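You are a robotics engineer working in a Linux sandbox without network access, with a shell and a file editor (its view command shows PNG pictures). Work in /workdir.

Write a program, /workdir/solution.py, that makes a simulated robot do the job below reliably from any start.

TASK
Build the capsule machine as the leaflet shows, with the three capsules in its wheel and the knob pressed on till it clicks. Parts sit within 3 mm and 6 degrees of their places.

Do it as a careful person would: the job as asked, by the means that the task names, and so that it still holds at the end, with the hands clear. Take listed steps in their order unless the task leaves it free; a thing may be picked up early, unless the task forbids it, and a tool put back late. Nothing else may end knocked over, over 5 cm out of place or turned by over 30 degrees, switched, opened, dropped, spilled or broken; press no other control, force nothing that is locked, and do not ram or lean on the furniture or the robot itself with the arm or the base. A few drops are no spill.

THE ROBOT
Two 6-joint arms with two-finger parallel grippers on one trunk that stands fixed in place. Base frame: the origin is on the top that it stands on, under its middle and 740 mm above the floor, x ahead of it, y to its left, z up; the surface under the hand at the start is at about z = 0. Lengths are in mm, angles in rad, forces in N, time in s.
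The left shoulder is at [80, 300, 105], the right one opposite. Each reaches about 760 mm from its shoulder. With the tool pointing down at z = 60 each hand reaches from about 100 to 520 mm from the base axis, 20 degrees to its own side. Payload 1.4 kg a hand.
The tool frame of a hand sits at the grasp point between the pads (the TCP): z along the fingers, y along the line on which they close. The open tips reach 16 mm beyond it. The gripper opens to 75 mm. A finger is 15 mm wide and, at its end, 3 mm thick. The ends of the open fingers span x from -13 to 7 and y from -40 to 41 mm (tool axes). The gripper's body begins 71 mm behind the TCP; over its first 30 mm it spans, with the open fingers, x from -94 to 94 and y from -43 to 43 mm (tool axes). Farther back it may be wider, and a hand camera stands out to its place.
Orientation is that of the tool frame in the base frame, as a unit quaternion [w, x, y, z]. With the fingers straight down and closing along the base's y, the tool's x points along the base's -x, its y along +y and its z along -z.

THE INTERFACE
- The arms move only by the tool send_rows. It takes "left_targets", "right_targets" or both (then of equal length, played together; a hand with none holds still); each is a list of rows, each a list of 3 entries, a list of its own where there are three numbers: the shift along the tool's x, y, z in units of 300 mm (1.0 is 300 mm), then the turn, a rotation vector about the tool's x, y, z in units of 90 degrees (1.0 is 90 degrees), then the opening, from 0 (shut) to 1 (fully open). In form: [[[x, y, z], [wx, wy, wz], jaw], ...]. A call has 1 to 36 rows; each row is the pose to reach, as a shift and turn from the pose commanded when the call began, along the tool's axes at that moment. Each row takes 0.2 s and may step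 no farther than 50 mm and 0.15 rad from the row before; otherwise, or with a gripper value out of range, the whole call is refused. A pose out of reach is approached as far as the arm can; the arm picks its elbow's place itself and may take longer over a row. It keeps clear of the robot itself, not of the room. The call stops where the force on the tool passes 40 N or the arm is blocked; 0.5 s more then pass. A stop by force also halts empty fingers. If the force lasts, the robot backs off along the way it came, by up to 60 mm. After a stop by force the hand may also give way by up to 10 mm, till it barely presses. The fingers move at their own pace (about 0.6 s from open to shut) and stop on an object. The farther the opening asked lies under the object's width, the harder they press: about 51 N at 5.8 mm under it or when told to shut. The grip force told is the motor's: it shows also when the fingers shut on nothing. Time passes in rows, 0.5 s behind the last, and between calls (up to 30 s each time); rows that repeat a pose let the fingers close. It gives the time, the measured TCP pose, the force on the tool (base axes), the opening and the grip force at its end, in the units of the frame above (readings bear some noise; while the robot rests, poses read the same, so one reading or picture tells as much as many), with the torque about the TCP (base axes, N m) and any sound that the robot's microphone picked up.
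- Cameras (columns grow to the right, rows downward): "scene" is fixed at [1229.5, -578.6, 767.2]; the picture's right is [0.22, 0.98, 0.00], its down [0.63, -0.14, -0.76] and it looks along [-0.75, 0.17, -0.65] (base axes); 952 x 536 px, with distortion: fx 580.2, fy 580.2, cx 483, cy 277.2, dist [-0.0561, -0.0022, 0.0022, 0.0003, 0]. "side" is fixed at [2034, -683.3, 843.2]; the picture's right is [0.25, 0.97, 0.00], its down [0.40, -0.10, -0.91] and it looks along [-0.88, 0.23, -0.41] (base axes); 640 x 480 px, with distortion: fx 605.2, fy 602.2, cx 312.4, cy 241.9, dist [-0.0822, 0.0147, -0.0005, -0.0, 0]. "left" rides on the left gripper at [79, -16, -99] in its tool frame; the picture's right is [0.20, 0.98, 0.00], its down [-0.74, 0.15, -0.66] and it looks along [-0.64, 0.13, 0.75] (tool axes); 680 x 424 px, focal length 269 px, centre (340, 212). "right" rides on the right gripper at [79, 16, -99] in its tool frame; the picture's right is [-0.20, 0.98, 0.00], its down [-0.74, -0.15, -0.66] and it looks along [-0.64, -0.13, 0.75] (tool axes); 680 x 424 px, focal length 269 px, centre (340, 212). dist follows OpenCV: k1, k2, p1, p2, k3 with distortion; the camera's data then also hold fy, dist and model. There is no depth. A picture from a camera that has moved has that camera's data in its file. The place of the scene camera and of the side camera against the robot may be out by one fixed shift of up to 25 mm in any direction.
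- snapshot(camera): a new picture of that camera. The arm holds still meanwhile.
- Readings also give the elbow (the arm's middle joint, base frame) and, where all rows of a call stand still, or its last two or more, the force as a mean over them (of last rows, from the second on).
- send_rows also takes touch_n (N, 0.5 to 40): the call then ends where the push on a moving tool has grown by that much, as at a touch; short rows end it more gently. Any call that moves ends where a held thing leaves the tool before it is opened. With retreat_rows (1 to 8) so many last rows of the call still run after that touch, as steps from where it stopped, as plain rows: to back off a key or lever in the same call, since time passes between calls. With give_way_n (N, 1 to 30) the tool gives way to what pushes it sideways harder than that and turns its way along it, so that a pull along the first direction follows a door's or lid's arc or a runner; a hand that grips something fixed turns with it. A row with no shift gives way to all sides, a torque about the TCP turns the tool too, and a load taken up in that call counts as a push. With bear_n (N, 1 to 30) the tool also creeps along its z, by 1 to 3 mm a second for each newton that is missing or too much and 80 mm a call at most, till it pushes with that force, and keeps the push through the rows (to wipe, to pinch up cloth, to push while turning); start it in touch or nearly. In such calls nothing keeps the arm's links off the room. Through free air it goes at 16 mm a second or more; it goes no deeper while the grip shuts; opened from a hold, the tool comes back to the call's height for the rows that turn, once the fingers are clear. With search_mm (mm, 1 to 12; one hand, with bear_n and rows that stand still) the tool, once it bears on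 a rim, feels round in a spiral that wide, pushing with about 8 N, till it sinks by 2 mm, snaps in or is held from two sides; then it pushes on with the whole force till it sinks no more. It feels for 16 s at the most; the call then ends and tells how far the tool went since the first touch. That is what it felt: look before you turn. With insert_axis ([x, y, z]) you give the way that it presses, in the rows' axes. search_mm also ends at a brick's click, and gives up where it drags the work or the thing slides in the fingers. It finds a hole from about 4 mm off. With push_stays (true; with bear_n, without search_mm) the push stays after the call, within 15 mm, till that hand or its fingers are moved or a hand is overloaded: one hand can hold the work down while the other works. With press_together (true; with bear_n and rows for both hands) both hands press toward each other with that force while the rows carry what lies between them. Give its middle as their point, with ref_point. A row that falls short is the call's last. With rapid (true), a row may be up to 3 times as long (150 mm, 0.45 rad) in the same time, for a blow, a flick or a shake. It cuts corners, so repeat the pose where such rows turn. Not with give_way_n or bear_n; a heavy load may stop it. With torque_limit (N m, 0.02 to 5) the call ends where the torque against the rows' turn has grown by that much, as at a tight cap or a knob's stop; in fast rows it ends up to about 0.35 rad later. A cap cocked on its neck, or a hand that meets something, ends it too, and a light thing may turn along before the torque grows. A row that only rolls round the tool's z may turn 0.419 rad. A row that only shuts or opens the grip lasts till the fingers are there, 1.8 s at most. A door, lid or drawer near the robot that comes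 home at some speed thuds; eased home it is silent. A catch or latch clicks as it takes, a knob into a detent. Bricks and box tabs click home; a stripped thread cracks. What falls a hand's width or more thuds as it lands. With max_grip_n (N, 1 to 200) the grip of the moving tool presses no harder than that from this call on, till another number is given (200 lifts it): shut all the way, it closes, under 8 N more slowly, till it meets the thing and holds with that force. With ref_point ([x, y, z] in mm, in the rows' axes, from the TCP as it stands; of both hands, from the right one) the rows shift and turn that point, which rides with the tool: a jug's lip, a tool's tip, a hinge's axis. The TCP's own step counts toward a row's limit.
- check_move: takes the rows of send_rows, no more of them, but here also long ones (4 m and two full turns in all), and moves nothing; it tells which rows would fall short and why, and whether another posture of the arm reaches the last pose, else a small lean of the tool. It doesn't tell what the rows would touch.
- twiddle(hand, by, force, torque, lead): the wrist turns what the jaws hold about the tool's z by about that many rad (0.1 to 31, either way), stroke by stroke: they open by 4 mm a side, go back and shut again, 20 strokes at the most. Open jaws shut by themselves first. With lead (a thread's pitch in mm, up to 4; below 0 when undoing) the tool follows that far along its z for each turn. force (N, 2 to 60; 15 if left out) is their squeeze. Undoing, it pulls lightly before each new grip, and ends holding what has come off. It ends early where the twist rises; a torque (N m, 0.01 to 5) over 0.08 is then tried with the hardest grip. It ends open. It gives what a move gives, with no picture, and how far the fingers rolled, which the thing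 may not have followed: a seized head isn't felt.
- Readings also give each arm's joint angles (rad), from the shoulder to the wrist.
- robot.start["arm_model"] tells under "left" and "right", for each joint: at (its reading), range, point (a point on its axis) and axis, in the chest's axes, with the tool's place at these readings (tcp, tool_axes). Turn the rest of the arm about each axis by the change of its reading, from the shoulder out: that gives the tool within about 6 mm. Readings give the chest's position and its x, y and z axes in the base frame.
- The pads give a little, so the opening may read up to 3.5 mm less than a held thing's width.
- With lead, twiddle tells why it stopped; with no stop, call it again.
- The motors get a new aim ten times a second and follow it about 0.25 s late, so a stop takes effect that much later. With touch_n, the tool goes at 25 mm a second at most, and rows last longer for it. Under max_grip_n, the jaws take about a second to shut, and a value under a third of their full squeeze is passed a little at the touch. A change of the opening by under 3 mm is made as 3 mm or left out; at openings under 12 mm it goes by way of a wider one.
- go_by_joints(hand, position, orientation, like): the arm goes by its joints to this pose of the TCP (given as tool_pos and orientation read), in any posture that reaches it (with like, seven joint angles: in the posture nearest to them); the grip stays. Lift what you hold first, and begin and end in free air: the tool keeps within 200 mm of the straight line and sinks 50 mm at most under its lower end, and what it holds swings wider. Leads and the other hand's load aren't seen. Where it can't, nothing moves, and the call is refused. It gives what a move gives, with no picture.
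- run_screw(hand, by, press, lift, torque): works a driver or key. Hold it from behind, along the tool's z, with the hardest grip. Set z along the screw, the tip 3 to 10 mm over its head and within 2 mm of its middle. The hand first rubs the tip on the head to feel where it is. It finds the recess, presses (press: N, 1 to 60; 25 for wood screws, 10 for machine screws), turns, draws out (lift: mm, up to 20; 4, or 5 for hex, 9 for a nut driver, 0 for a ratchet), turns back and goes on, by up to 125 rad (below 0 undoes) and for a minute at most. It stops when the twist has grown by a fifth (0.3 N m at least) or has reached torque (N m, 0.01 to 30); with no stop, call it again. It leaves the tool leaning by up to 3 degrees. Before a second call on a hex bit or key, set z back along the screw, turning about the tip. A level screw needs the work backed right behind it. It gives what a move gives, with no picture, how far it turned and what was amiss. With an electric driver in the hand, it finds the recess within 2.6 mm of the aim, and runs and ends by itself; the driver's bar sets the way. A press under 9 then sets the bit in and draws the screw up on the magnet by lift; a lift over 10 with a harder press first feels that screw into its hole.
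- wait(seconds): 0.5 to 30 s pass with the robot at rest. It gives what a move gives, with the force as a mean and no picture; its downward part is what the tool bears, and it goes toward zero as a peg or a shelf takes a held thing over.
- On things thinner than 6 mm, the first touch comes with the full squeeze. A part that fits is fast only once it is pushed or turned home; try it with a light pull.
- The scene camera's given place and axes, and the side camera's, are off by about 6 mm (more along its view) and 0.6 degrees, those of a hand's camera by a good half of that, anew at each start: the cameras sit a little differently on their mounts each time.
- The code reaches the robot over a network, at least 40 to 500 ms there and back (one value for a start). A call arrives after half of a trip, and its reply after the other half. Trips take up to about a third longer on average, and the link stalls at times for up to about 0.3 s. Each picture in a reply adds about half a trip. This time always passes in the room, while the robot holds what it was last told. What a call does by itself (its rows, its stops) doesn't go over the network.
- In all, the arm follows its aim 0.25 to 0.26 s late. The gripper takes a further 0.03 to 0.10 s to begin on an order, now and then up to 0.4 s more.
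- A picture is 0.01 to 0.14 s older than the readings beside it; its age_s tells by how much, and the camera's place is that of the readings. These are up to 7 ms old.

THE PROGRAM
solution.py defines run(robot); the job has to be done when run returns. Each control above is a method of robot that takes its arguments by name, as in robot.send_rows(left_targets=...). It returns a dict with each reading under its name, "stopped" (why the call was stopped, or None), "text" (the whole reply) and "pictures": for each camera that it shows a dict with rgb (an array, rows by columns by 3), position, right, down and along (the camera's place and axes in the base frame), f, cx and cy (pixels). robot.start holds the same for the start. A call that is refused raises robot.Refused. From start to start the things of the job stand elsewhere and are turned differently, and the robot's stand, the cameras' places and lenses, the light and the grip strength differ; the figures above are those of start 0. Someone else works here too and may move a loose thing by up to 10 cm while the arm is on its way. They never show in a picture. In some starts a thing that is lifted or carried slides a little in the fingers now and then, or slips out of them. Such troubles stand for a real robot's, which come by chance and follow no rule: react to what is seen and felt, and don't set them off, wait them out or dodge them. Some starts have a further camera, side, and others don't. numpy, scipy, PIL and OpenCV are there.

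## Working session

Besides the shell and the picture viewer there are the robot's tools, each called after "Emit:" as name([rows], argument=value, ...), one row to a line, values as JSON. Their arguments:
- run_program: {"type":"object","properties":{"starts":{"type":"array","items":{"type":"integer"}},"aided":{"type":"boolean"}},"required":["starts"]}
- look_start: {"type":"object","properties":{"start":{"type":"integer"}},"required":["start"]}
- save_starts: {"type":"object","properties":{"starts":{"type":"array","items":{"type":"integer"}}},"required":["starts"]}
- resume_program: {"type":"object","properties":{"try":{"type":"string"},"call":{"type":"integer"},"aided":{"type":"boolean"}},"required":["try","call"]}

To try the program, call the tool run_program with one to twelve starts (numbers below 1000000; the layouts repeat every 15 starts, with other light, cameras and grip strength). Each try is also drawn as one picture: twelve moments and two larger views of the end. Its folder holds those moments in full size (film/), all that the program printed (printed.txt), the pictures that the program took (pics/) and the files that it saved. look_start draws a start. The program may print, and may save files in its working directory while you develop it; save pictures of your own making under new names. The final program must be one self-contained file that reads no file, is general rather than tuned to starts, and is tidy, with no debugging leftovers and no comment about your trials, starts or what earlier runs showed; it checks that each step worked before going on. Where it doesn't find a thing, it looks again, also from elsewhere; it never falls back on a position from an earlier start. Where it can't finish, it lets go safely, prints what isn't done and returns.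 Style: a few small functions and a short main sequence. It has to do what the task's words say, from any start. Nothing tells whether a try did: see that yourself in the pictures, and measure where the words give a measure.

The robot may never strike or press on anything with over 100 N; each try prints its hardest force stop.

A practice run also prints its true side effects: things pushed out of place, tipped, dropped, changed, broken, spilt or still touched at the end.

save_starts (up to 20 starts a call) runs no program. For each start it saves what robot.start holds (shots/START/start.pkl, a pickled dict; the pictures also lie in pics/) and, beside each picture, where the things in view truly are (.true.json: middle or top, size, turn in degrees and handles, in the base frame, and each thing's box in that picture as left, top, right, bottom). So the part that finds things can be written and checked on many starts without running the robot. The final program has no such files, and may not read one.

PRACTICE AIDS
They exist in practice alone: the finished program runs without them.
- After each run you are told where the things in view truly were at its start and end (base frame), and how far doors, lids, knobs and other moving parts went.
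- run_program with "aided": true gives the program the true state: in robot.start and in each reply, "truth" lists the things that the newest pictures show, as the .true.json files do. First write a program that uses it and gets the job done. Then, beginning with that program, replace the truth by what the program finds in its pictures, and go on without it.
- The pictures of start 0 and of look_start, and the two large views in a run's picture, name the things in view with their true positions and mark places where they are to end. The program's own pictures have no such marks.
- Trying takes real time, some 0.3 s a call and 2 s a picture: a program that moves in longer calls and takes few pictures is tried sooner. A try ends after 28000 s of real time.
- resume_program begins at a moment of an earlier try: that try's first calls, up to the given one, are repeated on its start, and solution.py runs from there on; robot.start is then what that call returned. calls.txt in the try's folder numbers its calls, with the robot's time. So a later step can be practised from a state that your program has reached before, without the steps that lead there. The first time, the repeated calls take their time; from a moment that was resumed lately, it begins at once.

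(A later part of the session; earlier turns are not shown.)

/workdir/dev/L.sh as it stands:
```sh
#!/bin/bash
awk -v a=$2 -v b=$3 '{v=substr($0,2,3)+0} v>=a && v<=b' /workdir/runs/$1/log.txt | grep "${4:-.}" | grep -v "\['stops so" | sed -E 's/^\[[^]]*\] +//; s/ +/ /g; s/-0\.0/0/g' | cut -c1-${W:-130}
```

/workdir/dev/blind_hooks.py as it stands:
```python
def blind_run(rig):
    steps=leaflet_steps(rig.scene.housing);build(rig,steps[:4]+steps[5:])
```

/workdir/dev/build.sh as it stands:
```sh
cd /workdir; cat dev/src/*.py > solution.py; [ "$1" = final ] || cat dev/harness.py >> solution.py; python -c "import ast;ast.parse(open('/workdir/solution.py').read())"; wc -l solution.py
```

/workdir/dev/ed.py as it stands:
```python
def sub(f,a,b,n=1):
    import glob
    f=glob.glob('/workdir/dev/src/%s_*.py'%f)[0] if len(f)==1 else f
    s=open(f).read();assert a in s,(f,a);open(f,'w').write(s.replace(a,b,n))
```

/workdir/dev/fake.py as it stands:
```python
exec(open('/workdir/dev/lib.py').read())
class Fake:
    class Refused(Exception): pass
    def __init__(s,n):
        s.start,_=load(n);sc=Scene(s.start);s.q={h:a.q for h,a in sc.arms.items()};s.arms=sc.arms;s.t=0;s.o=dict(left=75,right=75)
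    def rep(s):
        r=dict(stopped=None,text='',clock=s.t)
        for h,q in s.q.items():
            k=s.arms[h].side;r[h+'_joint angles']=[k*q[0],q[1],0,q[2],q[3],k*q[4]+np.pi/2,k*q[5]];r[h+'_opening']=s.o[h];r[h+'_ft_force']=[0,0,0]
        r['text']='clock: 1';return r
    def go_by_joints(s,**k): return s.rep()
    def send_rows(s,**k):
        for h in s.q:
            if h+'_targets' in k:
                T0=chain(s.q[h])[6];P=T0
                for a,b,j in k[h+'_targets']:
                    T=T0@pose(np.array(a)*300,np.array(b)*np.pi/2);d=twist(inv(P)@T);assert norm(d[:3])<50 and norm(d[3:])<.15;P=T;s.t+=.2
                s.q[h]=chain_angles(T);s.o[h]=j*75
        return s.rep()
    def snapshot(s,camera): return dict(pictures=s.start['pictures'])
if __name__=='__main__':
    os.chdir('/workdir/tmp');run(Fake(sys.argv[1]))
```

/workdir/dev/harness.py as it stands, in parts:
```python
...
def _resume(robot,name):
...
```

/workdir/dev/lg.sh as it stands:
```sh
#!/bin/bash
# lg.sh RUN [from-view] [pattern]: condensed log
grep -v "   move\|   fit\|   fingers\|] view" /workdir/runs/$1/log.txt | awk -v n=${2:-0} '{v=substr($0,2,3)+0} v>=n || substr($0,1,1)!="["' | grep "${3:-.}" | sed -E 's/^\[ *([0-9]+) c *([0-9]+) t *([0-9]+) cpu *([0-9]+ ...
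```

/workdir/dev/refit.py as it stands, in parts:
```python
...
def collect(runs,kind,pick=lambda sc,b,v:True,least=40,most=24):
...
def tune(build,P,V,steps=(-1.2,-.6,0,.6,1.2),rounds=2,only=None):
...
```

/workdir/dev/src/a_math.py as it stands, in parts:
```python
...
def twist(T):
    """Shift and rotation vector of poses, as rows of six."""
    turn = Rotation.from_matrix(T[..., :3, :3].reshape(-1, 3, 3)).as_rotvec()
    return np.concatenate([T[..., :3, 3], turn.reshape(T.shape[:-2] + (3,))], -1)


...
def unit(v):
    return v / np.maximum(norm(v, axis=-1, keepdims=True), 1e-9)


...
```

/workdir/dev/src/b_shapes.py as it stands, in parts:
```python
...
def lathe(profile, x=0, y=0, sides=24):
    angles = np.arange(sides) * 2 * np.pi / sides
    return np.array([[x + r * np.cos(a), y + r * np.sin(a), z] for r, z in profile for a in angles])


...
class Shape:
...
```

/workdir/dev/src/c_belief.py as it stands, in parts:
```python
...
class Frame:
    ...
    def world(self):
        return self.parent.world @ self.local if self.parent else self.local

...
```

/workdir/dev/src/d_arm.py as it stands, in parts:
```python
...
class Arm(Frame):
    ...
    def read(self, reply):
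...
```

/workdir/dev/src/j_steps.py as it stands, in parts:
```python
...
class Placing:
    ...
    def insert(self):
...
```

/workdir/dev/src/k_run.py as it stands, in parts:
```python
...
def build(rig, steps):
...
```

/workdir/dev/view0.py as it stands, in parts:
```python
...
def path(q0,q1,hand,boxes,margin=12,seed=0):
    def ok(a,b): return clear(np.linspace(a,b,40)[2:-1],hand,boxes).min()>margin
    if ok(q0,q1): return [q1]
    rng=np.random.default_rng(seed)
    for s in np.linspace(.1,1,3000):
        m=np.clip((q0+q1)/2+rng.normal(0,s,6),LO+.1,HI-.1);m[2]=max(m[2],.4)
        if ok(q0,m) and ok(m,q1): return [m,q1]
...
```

```bash
cd /workdir && python - <<'E'
import sys; sys.path.insert(0,'dev')
from ed import sub
sub('e',"""        return points[keep], normals[keep], np.where""","""        upward = self.frame.world[2, :3]
        colour[(normal @ upward > 0.9) & (unit(points) @ upward > -0.5)] = 'glare'
        return points[keep], normals[keep], np.where""")
sub('e',"""                strength[k] *= np.where((colours[k, side] == colour)[:, None], mercy + (1 - mercy) * beside, 1 - 0.7 * beside)""",
"""                strength[k] *= np.select([colours[k, side, None] == name for name in (colour, 'glare')],
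                                         [mercy + (1 - mercy) * beside, 1], 1 - 0.7 * beside)""")
sub('b',"lathe([(19.2, 0), (19.2, 20)])","lathe([(19.2, 0), (19.2, 19.5), (16.5, 22)])")
E
cat > tmp/k.py <<'E'
exec(open('/workdir/dev/refit.py').read())
V=collect([('019_start6',[410,413,416,417,418]),('014_start0',range(1,9)),('014_start9',range(1,9)),('014_start6',range(1,9))],'knob',least=15)
print([(e[3],e[4]) for e in V])
B=lambda P:Shape(('red',lathe([(19.2,0),(19.2,P['h']),(P['r'],P['t'])])))
tune(B,dict(h=19.5,r=16.5,t=22),V,rounds=3)
for e in V: print(twist(e[0].frame.world@e[2])[:3])
E
python tmp/k.py
```

```text
5 views
[('019_start6', 410), ('019_start6', 413), ('019_start6', 416), ('019_start6', 417), ('019_start6', 418)]
h 18.64 [ -85.    0. -102. -351. -467.]
r 16.54 [-315. -158.    0.  -70. -309.]
t 21.67 [-175.    0.  -32. -233. -386.]
score 1.8037855747481442
h 18.56 [-303.  -72.    0. -128. -388.]
r 16.51 [-350. -120.    0. -140. -382.]
t 21.62 [-307.  -54.    0. -147. -326.]
score 1.8210877236340166
h 18.5 [-316.  -87.    0. -123. -376.]
r 16.52 [-369. -140.    0. -122. -369.]
t 21.59 [-312.  -60.    0. -149. -309.]
score 1.8255623181141947
[ 578.45 -164.47    1.24]
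[ 572.6  -159.44    1.21]
[ 573.04 -164.23    1.13]
[ 570.95 -162.16    1.01]
[ 574.14 -159.57    1.19]
```

```bash
cd /workdir && python - <<'E'
import sys; sys.path.insert(0,'dev')
from ed import sub
sub('b',"lathe([(19.2, 0), (19.2, 19.5), (16.5, 22)])","lathe([(19.2, 0), (19.2, 18.6), (16.5, 21.6)])")
E
cat > dev/hooks.py <<'E'
def dev_run(robot):
    rig,steps=_resume(robot,'019_start6/c1730')
    build(rig,steps[8:])
E
bash dev/build.sh
```

```text
1799 solution.py
```

Emit:
resume_program(try="019_start6", call=1730)

```text
start 6: the program ran to its end; ended at 3181 s after 546 calls; force stops 0; side effects: caps knob is still touched; picture: runs/020_start6/film.png
truly, at the start (base frame, mm): machine housing middle [408.0, -230.0, 54.0], turned 140.0 degrees; capsule ramp middle [340.0, -41.0, 20.0], turned 151.0 degrees; catch cup middle [207.0, 82.0, 14.0], turned -138.0 degrees; deck plate middle [502.0, -441.0, 14.0], turned 133.0 degrees; dosing wheel middle [648.0, -659.0, 59.0], turned -91.0 degrees; prize capsule middle [729.0, -432.0, 15.0], turned 101.0 degrees; prize capsule middle [463.0, -568.0, 15.0], turned -141.0 degrees; prize capsule middle [549.0, -587.0, 15.0], turned -113.0 degrees; grooved post middle [261.0, -22.0, 47.0], turned 143.0 degrees; window pane middle [253.0, -92.0, 52.0], turned 140.0 degrees; grooved post middle [90.0, 13.0, 47.0], turned 133.0 degrees; window pane middle [221.0, -130.0, 52.0], turned 140.0 degrees; grooved post middle [35.0, -149.0, 47.0], turned 141.0 degrees; window pane middle [188.0, -169.0, 52.0], turned 140.0 degrees; grooved post middle [135.0, 46.0, 47.0], turned 120.0 degrees; window pane middle [156.0, -207.0, 52.0], turned 140.0 degrees
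truly, at the end (base frame, mm): machine housing middle [413.0, -230.0, 54.0], turned 139.0 degrees; capsule ramp middle [423.0, -220.0, 30.0], turned 139.0 degrees; catch cup middle [464.0, -172.0, 20.0], turned 139.0 degrees; deck plate middle [394.0, -254.0, 86.0], turned 139.0 degrees; dosing wheel middle [391.0, -256.0, 161.0], turned -57.0 degrees; prize capsule middle [729.0, -432.0, 15.0], turned 101.0 degrees; prize capsule middle [418.0, -280.0, 95.0], turned 39.0 degrees; prize capsule middle [363.0, -275.0, 95.0], turned -42.0 degrees; grooved post middle [489.0, -247.0, 127.0], turned 49.0 degrees; window pane middle [438.0, -202.0, 122.0], turned 139.0 degrees; grooved post middle [400.0, -349.0, 127.0], turned -41.0 degrees; window pane middle [445.0, -298.0, 122.0], turned -131.0 degrees; grooved post middle [297.0, -260.0, 127.0], turned 139.0 degrees; window pane middle [349.0, -305.0, 122.0], turned 139.0 degrees; grooved post middle [386.0, -157.0, 127.0], turned 49.0 degrees; window pane middle [291.0, -48.0, 14.0], turned 130.0 degrees
```

```bash
cd /workdir && bash dev/lg.sh 020_start6 | tail -40;  bash dev/L.sh 020_start6 414 440 'move\|fit.*knob' | tail -42
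```

```text
504,2190 PRESS knob -6.3 -3.1 -9.2 -1.3 1.8 0.2 | m16 
506,2194 WATCH knob 0.5 -0.1 22.2 -1.3 1.9 0.3 | m16 
506,2204 SINK knob 0.7 -0.2 2.3 0.2 -0.5 -0.2 | m16 
508,2206 WATCH knob 0.5 -1.0 1.6 0.1 0.1 -0.5 | m16 
508,2216 PRESS knob -4.4 -3.1 -9.9 -1.2 1.7 0 | m16 
510,2220 WATCH knob -1.4 -0.8 22.9 -0.9 1.7 0.3 | m16 
512,2224 WATCH knob 0.4 0.1 24.0 -0.1 -0.2 0.1 | m16 
512,2232 SINK knob 0.1 -0.8 1.1 0.1 -0.3 -0.2 | m16 
514,2234 WATCH knob -0.8 -0.9 1.6 0.2 0.1 -0.5 | m16 
514,2244 PRESS knob -5.6 -3.2 -10.4 -1.1 1.9 0 | m16 
516,2248 WATCH knob -2.1 1.4 22.0 -0.9 1.9 0.1 | m16 
518,2253 WATCH knob -0.3 0.5 23.1 -0.2 0.2 0.1 | m16 
518,2262 SINK knob -0.9 1.0 1.1 0.4 -0.1 0.2 | m16 
520,2264 WATCH knob -0.2 1.6 2.1 0.5 0.1 0.3 | m16 
520,2274 PRESS knob -5.0 -0.7 -9.8 -1.0 1.5 0.4 | m16 
520,2276 TROUBLE the knob does not go in
520,2276 Traceback (most recent call last):
 File "solution.py", line 1788, in run
 try: globals().get('dev_run',_run)(robot)
 ~~~~~~~~~~~~~~~~~~~~~~~~~~~~~^^^^^^^
 File "<string>", line 3, in dev_run
 File "solution.py", line 1670, in build
 advance(rig, empty)
 ~~~~~~~^^^^^^^^^^^^
 File "solution.py", line 1707, in new
 def new(*a,**k): return f(old,*a,**k)
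 ~^^^^^^^^^^^^
 File "solution.py", line 1764, in _
 _dump('c%03d.pkl'%_S['calls'],rig.scene,S={k:_S[k] for k in('n','calls','clock')});log('ADVANCE',seats[0].kind);return old(rig,seats)
 ~~~^^^^^^^^^^^
 File "solution.py", line 1662, in advance
 place(rig, plan.arm, plan.seat, plan.goal)
 ~~~~~^^^^^^^^^^^^^^^^^^^^^^^^^^^^^^^^^^^^^
 File "solution.py", line 1629, in place
 placing.insert()
 ~~~~~~~~~~~~~~^^
 File "solution.py", line 1598, in insert
 raise Trouble(f'the {self.body.kind} does not go in')
<run_path>.Trouble: the knob does not go in
520,2276 END rss 218
fit v434 knob True q0.70 n62 s2.4 | 0.8 0.5 -0.1 0 -0.1 0.1
move r 1 to [ 395. -252. 203.] miss [-1.1 0.3 0.8] [ 0.1 -0. -0.3 0.5 0. 0.2] F [-3. 2. 10.] open 38.4
move r 2 to [ 395. -252. 203.] miss [-1.8 0.2 0.1] [ 0.1 -0.3 0.2 0.2 0. 0.2] F [-3. 3. 13.] open 38.4
move r 2 to [ 395. -252. 202.] miss [-2.3 0.7 0.8] [ 0.2 -0.2 -0.1 0.5 0. 0.1] F [-3. 4. 16.] open 38.4
move r 3 to [ 395. -252. 202.] miss [-2.9 0.8 -2.7] [0.4 0.1 0.2 0.6 0.3 0. ] F [-3. 4. 17.] open 38.4
move r 3 to [ 395. -252. 199.] miss [-4.3 0.9 -2.1] [ 0.4 -0.1 0.2 0.9 0.1 -0.2] F [-1. 2. 19.] open 38.4
move r 5 to [ 395. -252. 199.] miss [-3.8 1.1 -1.9] [ 0.4 -0.1 0.2 0.8 0.1 -0.1] F [-4. 0. 18.] open 38.4
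move r 4 to [ 395. -252. 199.] miss [-4.8 0.6 -3.8] [ 0.2 -0. 0.4 0.9 0. -0.1] F [-3. 2. 22.] open 38.4
move r 6 to [ 395. -252. 199.] miss [-4.5 1. -3.9] [ 0.2 0.2 0.2 1.1 -0.1 -0.1] F [-3. 2. 26.] open 38.4
move r 6 to [ 395. -252. 199.] miss [-4.9 1.1 -4.1] [ 0.2 0.2 0.2 1.2 -0.1 -0.1] F [-2. 2. 26.] open 38.4
move r 7 to [ 395. -252. 199.] miss [-5.3 1.1 -4.6] [ 0.2 0.3 0.2 1.3 -0.1 0. ] F [-2. 3. 28.] open 38.4
move r 32 to [ 390. -251. 226.] miss [ 2.7 -1.4 0.2] [-0. -0. 0.2 -0.8 0.7 0.4] F [-3. 1. -4.] open 38.4
fit v435 knob True q0.75 n117 s2.0 | -0.4 -0.2 0.3 -0.5 0.1 0.0
fit v436 knob True q0.66 n58 s1.9 | 0 -0.1 0.6 0.0 -0.1 0
move r 4 to [ 393. -252. 221.] miss [0. 0.5 1.2] [ 0.2 -0.1 -0.1 0. 0.3 0.2] F [2. 2. 3.] open 38.4
move r 3 to [ 393. -252. 219.] miss [ 0. -0. 3.8] [-0. -0.5 -0.2 -0.1 -0.1 -0. ] F [2. 1. 4.] open 38.4
move r 5 to [ 393. -252. 218.] miss [0.6 0.8 4.8] [ 0.1 -0.4 -0.5 -0.1 -0.1 -0.2] F [-0. -0. 4.] open 38.4
move r 5 to [ 393. -252. 218.] miss [ 1.2 -0.6 5. ] [-0. -0.4 -0.5 -0.2 0.2 -0.1] F [-0. 1. 7.] open 38.4
move r 5 to [ 393. -252. 218.] miss [1. 0.7 4.5] [ 0.1 -0.4 -0.3 -0.2 -0.1 -0.1] F [ 0. 0. 10.] open 38.4
move r 5 to [ 393. -252. 217.] miss [ 1.7 -0.2 4.6] [-0. -0.3 -0.4 -0.4 0. -0.1] F [-1. 1. 11.] open 38.4
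move r 5 to [ 393. -252. 217.] miss [1.5 0.1 4.9] [-0. -0.8 0.2 -1. -0.1 -0.1] F [-2. -0. 11.] open 38.4
move r 5 to [ 393. -252. 217.] miss [2.8 0.2 4.2] [-0.1 0.1 -0.7 -0.2 -0.1 0.1] F [-4. -0. 6.] open 38.4
move r 6 to [ 393. -252. 216.] miss [ 2.7 1.3 -11.7] [-0.1 1.3 0.9 -0.7 -0.5 0.2] F [3. 1. 4.] open 38.4
move r 7 to [ 393. -252. 198.] miss [-1.4 1.1 3.7] [ 0.1 -0.4 -0.3 0.4 -0.3 0.2] F [-1. 2. 11.] open 38.4
fit v437 knob True q0.76 n117 s1.3 | -0.3 -0.1 0.1 -0.2 0.1 0
fit v438 knob True q0.73 n62 s3.2 | 1.2 0.4 0.1 -0.1 -0.1 0.1
move r 1 to [ 392. -252. 202.] miss [-0.3 -0.2 1.2] [-0. -0.1 -0.1 0.1 0.1 0.2] F [-4. 1. 5.] open 38.4
move r 1 to [ 392. -252. 202.] miss [-0.9 -0.4 -0. ] [-0. -0. -0.1 0.3 0.1 0.1] F [-1. 3. 13.] open 38.4
move r 1 to [ 392. -252. 201.] miss [-1.5 -0.8 0.1] [-0. -0.1 -0.1 0.4 0.2 0.1] F [-2. 2. 17.] open 38.4
move r 2 to [ 392. -252. 200.] miss [-1.9 -0.5 -3. ] [-0. 0.2 0.2 0.4 0.1 0.1] F [-2. 2. 19.] open 38.4
move r 2 to [ 392. -252. 198.] miss [-3. -0.7 -2.6] [-0. -0.2 0.6 0.3 0.1 -0. ] F [-0. 3. 21.] open 38.4
move r 4 to [ 392. -252. 198.] miss [-2.4 -0.7 -1.6] [-0. -0. 0.2 0.5 0.1 -0.1] F [-4. 2. 20.] open 38.4
move r 3 to [ 392. -252. 198.] miss [-3.1 -0.9 -3.4] [-0. 0.3 0. 0.9 0.1 -0.2] F [-4. 1. 21.] open 38.4
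move r 5 to [ 392. -252. 198.] miss [-3.3 -1.1 -3.5] [-0. 0.3 0. 1. 0.2 -0.1] F [-0. 1. 24.] open 38.4
move r 5 to [ 392. -252. 198.] miss [-3.2 -1.1 -3.9] [-0. 0.4 0. 1. 0.2 -0.1] F [-0. 0. 26.] open 38.4
move r 5 to [ 392. -252. 198.] miss [-3.6 -1.2 -4. ] [-0. 0.4 0. 1.1 0.2 -0.1] F [-0. 1. 28.] open 38.4
move r 31 to [ 389. -253. 225.] miss [ 2.1 1.3 -0.6] [-0. 0.1 0.2 -0.6 -0.4 0.2] F [-2. -1. -4.] open 38.4
fit v439 knob True q0.74 n118 s1.6 | -0.4 -0.2 0.1 -0.2 0.2 0.0
fit v440 knob True q0.69 n60 s1.7 | 0.4 0.5 -0.2 0 -0.1 0.0
move r 3 to [ 394. -251. 224.] miss [ 0.3 -0.4 -3.6] [-0. 0.6 0. 0.2 0.1 0. ] F [2. 0. 2.] open 38.4
move r 4 to [ 394. -251. 224.] miss [ 0.6 -0.1 -2.8] [-0. 0.4 0. 0.1 -0. 0. ] F [2. 2. 2.] open 38.4
move r 3 to [ 394. -251. 224.] miss [-0.7 -0.2 -0.3] [-0. -0.1 0.1 0.1 -0. 0. ] F [2. 1. 1.] open 38.4
```

```bash
cd /workdir; bash dev/lg.sh 020_start6 | head -24; grep -c said runs/020_start6/log.txt; grep said runs/020_start6/log.txt | head -5; grep -i "click\|sound\|heard" runs/020_start6/calls.txt | head; bash dev/L.sh 020_start6 412 418 'move\|fit.*knob\|said' | tail -32; ls runs/020_start6 | grep -v pkl
```

```text
408,1730 ADVANCE knob
409,1731 PLAN knob right merit 46 tilt 32 grip [-4. -1. 20.] to housing 0 0 182.0 0 0 -150.0
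413,1748 GRASP off 0.4 -0.6 0.5 -0.1 -0.1 0.2 -> -0.1 -0.2 0.1 0.1 -0.2 0.1 open 38.4 49.8
416,1756 WATCH knob 2.1 6.2 32.5 0.8 0.1 -0.4 | m16 
418,1763 WATCH knob -2.1 -6.1 23.5 0.3 0.4 -0.1 | m16 
420,1770 WATCH knob -1.0 -1.0 24.8 0.1 -0.2 -0.3 | m16 
420,1781 SINK knob -1.2 -0.4 2.5 0.4 -0.4 -0.1 | m16 
422,1783 WATCH knob -1.1 0.9 3.6 0.7 -0.5 0 | m16 
422,1786 said ['heard: snap']
422,1793 PRESS knob -4.3 -0.9 -6.1 -0.5 1.1 0.4 | m16 
424,1796 WATCH knob -2.6 0.5 23.2 -0.6 1.0 0.4 | m16 
426,1801 WATCH knob -0.8 0.7 23.1 0 -0.1 0.3 | m16 
426,1810 SINK knob -1.0 0.4 2.2 0.4 -0.7 0.1 | m16 
428,1812 WATCH knob -0.7 0.6 3.2 0.5 -0.6 -0.1 | m16 
428,1822 PRESS knob -3.9 -1.3 -6.4 -0.6 1.4 0.1 | m16 
430,1825 WATCH knob -3.5 0.5 23.4 -0.6 1.2 0.3 | m16 
432,1832 WATCH knob -1.1 0 22.6 0.1 0.5 0 | m16 
432,1843 SINK knob -1.0 1.1 2.2 0.2 -0.2 0.3 | m16 
434,1845 WATCH knob -0.9 0.6 3.2 0.2 0.1 -0.1 | m16 
434,1855 PRESS knob -6.0 0 -6.7 -0.4 1.7 0.3 | m16 
436,1858 WATCH knob -0.4 -0.8 24.9 -1.0 1.1 -0.5 | m16 
436,1868 SINK knob -1.5 0.9 1.8 0.4 -0.3 0.1 | m16 
438,1870 WATCH knob -0.9 0.2 2.8 0.2 -0.4 -0.1 | m16 
438,1880 PRESS knob -3.8 -2.1 -6.2 -0.7 1.3 0 | m16 
1
[422 c1786 t2523 cpu  5]    said ['heard: snap']
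fit v412 knob True q0.80 n124 s5.6 | -0.2 0.4 1.3 0.2 -0.2 -0.1
move r 10 to [ 572. -162. 20.] miss [-1.2 -0.3 -2. ] [-0. -0.2 0.9 -0.6 -0. 0.1] F [0. 0. 2.] open 62.4
move r 2 to [ 571. -163. 20.] miss [-0.5 -0. -0.5] [-0. -0.2 0.6 -0.5 -0.1 0. ] F [-5. -2. -0.] open 62.4
fit v413 knob True q0.73 n125 s2.8 | -0.4 0.1 0.6 0.0 -0.1 0.0
move r 45 to [ 572. -163. 65.] miss [-0.2 -1.2 -3.7] [-0.1 0.5 -0.1 0.2 -0. -0. ] F [-1. -0. -1.] open 38.4
fit v414 knob True q0.80 n118 s1.1 | 0.1 0 1.3 -0.8 -0.5 0
move r 262 to [ 394. -251. 233.] miss [ 1. 0.8 -0.1] [ 0.1 0.1 -0.1 -0.2 0. -0. ] F [3. 1. 2.] open 38.4
move l 41 to [ 375. -134. 275.] miss [ 0. -1.7 0. ] [ 0. 0.4 -0.7 0.3 0.3 -0.3] F [ 2. -3. 3.] open 14.1
fit v415 knob True q0.76 n118 s0.8 | -0.4 0.2 -0.6 0.9 0.5 0.0
fit v416 knob True q0.66 n68 s1.0 | 3.4 5.3 0.1 -0.5 -0.5 0.0
move r 11 to [ 391. -256. 225.] miss [-1.3 0.8 -1.7] [ 0.2 0.4 -0.2 0.7 0.1 0.2] F [2. 0. 2.] open 38.4
move r 2 to [ 391. -256. 225.] miss [ 0.2 -1.8 0.8] [-0.2 -0.4 0.4 -0.5 0.1 -0.4] F [3. 0. 2.] open 38.4
move r 2 to [ 391. -256. 225.] miss [0.2 0.1 1.2] [ 0.1 -0.3 0.2 -0.3 0.1 -0.1] F [-3. 0. -3.] open 38.4
move r 1 to [ 391. -256. 225.] miss [-0.1 -1.2 0.5] [-0.2 -0.1 0.1 -0. -0. 0. ] F [-2. 0. -4.] open 38.4
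move r 1 to [ 391. -256. 225.] miss [-1.2 -1. 0.8] [-0.2 -0.1 -0.1 0.3 -0. 0. ] F [-2. -0. -3.] open 38.4
fit v417 knob True q0.75 n119 s1.0 | -3.3 -5.2 -0.3 0.5 0.5 0.0
fit v418 knob True q0.68 n65 s4.5 | 2.7 1.6 -0.9 -0.2 -0.1 0.3
move r 7 to [ 393. -252. 226.] miss [-0.2 1. -1.6] [ 0. 0.2 0. 0.1 -0.3 0. ] F [-3. -2. -3.] open 38.4
move r 2 to [ 393. -252. 226.] miss [ 0.4 0. -1.4] [ 0.1 0.2 0.1 -0. 0.3 0.1] F [-0. -1. -2.] open 38.4
move r 1 to [ 393. -252. 226.] miss [ 1.4 -0.5 0.9] [-0.1 0.2 -0.4 -0. 0. 0.1] F [ 1. -0. -2.] open 38.4
move r 2 to [ 393. -252. 226.] miss [0.1 0.7 4.4] [ 0.1 -0.5 -0.2 -0.2 0. 0.1] F [3. 0. 2.] open 38.4
move r 4 to [ 393. -252. 226.] miss [-1.1 -0.1 0.3] [ 0. -0.4 0.3 -0.1 0. 0.1] F [-0. -0. 2.] open 38.4
calls.txt
film
film.png
log.txt
pics
plays.txt
printed.txt
solution.py
```

```bash
cd /workdir && cat dev/blind.py; sed -n 1,22p dev/src/a_math.py; grep -n "^def " dev/src/a_math.py
```

```text
exec(open('/workdir/dev/fake.py').read().split("if __name__")[0])
n=sys.argv[1];os.makedirs('/workdir/tmp/b'+n,exist_ok=True);os.chdir('/workdir/tmp/b'+n);open('log.txt','w')
st,tr,sc,v=fullscene(n);F=Fake(n)
_install()
rig=Rig(F);rig.scene=sc;sc.views=[];[rig.anchor(a) for a in sc.arms.values()]
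Arm.friction=lambda s,q:0*q
Rig.look=lambda s,c,skip=():None
Rig.sees=lambda s,c,b:True
Scene.follow_up=lambda s,v,b:None
Scene.fit=lambda s,v,b:True
def _dump(*a,**k): pass
_rep=F.rep
def rep():
    r=_rep()
    for h in F.q:
        r[h+'_finger_force']=0
        if F.o[h]<1: r[h+'_opening']=PINCHES[_S['kind']].width
    return r
F.rep=rep
@_wrap(globals(),'grasp')
def _(old,rig,arm,body,grip): _S['kind']=body.kind;old(rig,arm,body,grip)
@_wrap(Placing,'sink')
def _(old,p,*a):
    old(p,*a);p.rig.glide(p.arm,p.tool(0))
exec(open('/workdir/dev/blind_hooks.py').read())
try: blind_run(rig)
except Exception: log(traceback.format_exc())
log('END',[b.kind for b in sc.bodies if b.kind in PINCHES and not b.seat])
"""Builds the capsule machine of the leaflet.

Every part has a shape model that is fitted to the edges in the pictures. One Kalman filter joins
these fits and learns the errors of the arms and cameras. The right arm does the work and the left
one holds its camera beside it. Lengths are in mm, angles in rad, forces in N.
"""
import contextlib
import functools
import itertools
from collections import namedtuple

import cv2
import numpy as np
from numpy.linalg import inv, norm
from scipy.spatial import ConvexHull
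from scipy.spatial.distance import cdist
from scipy.spatial.transform import Rotation

cv2.setNumThreads(1)
RANDOM = np.random.default_rng(0)
X, Y, Z = np.eye(3)
DEG = np.pi / 180
33:def pose(shift=(0, 0, 0), turn=(0, 0, 0)):
43:def about(axis, angle, shift=(0, 0, 0)):
47:def up(height):
51:def twist(T):
57:def untwist(v):
61:def adjoint(T):
68:def carry(T, points):
72:def unit(v):
76:def spread(shift, turn):
81:def mesh(*axes):
85:def evolve(cost, guesses, sigma, rounds, size, enough=-np.inf):
```

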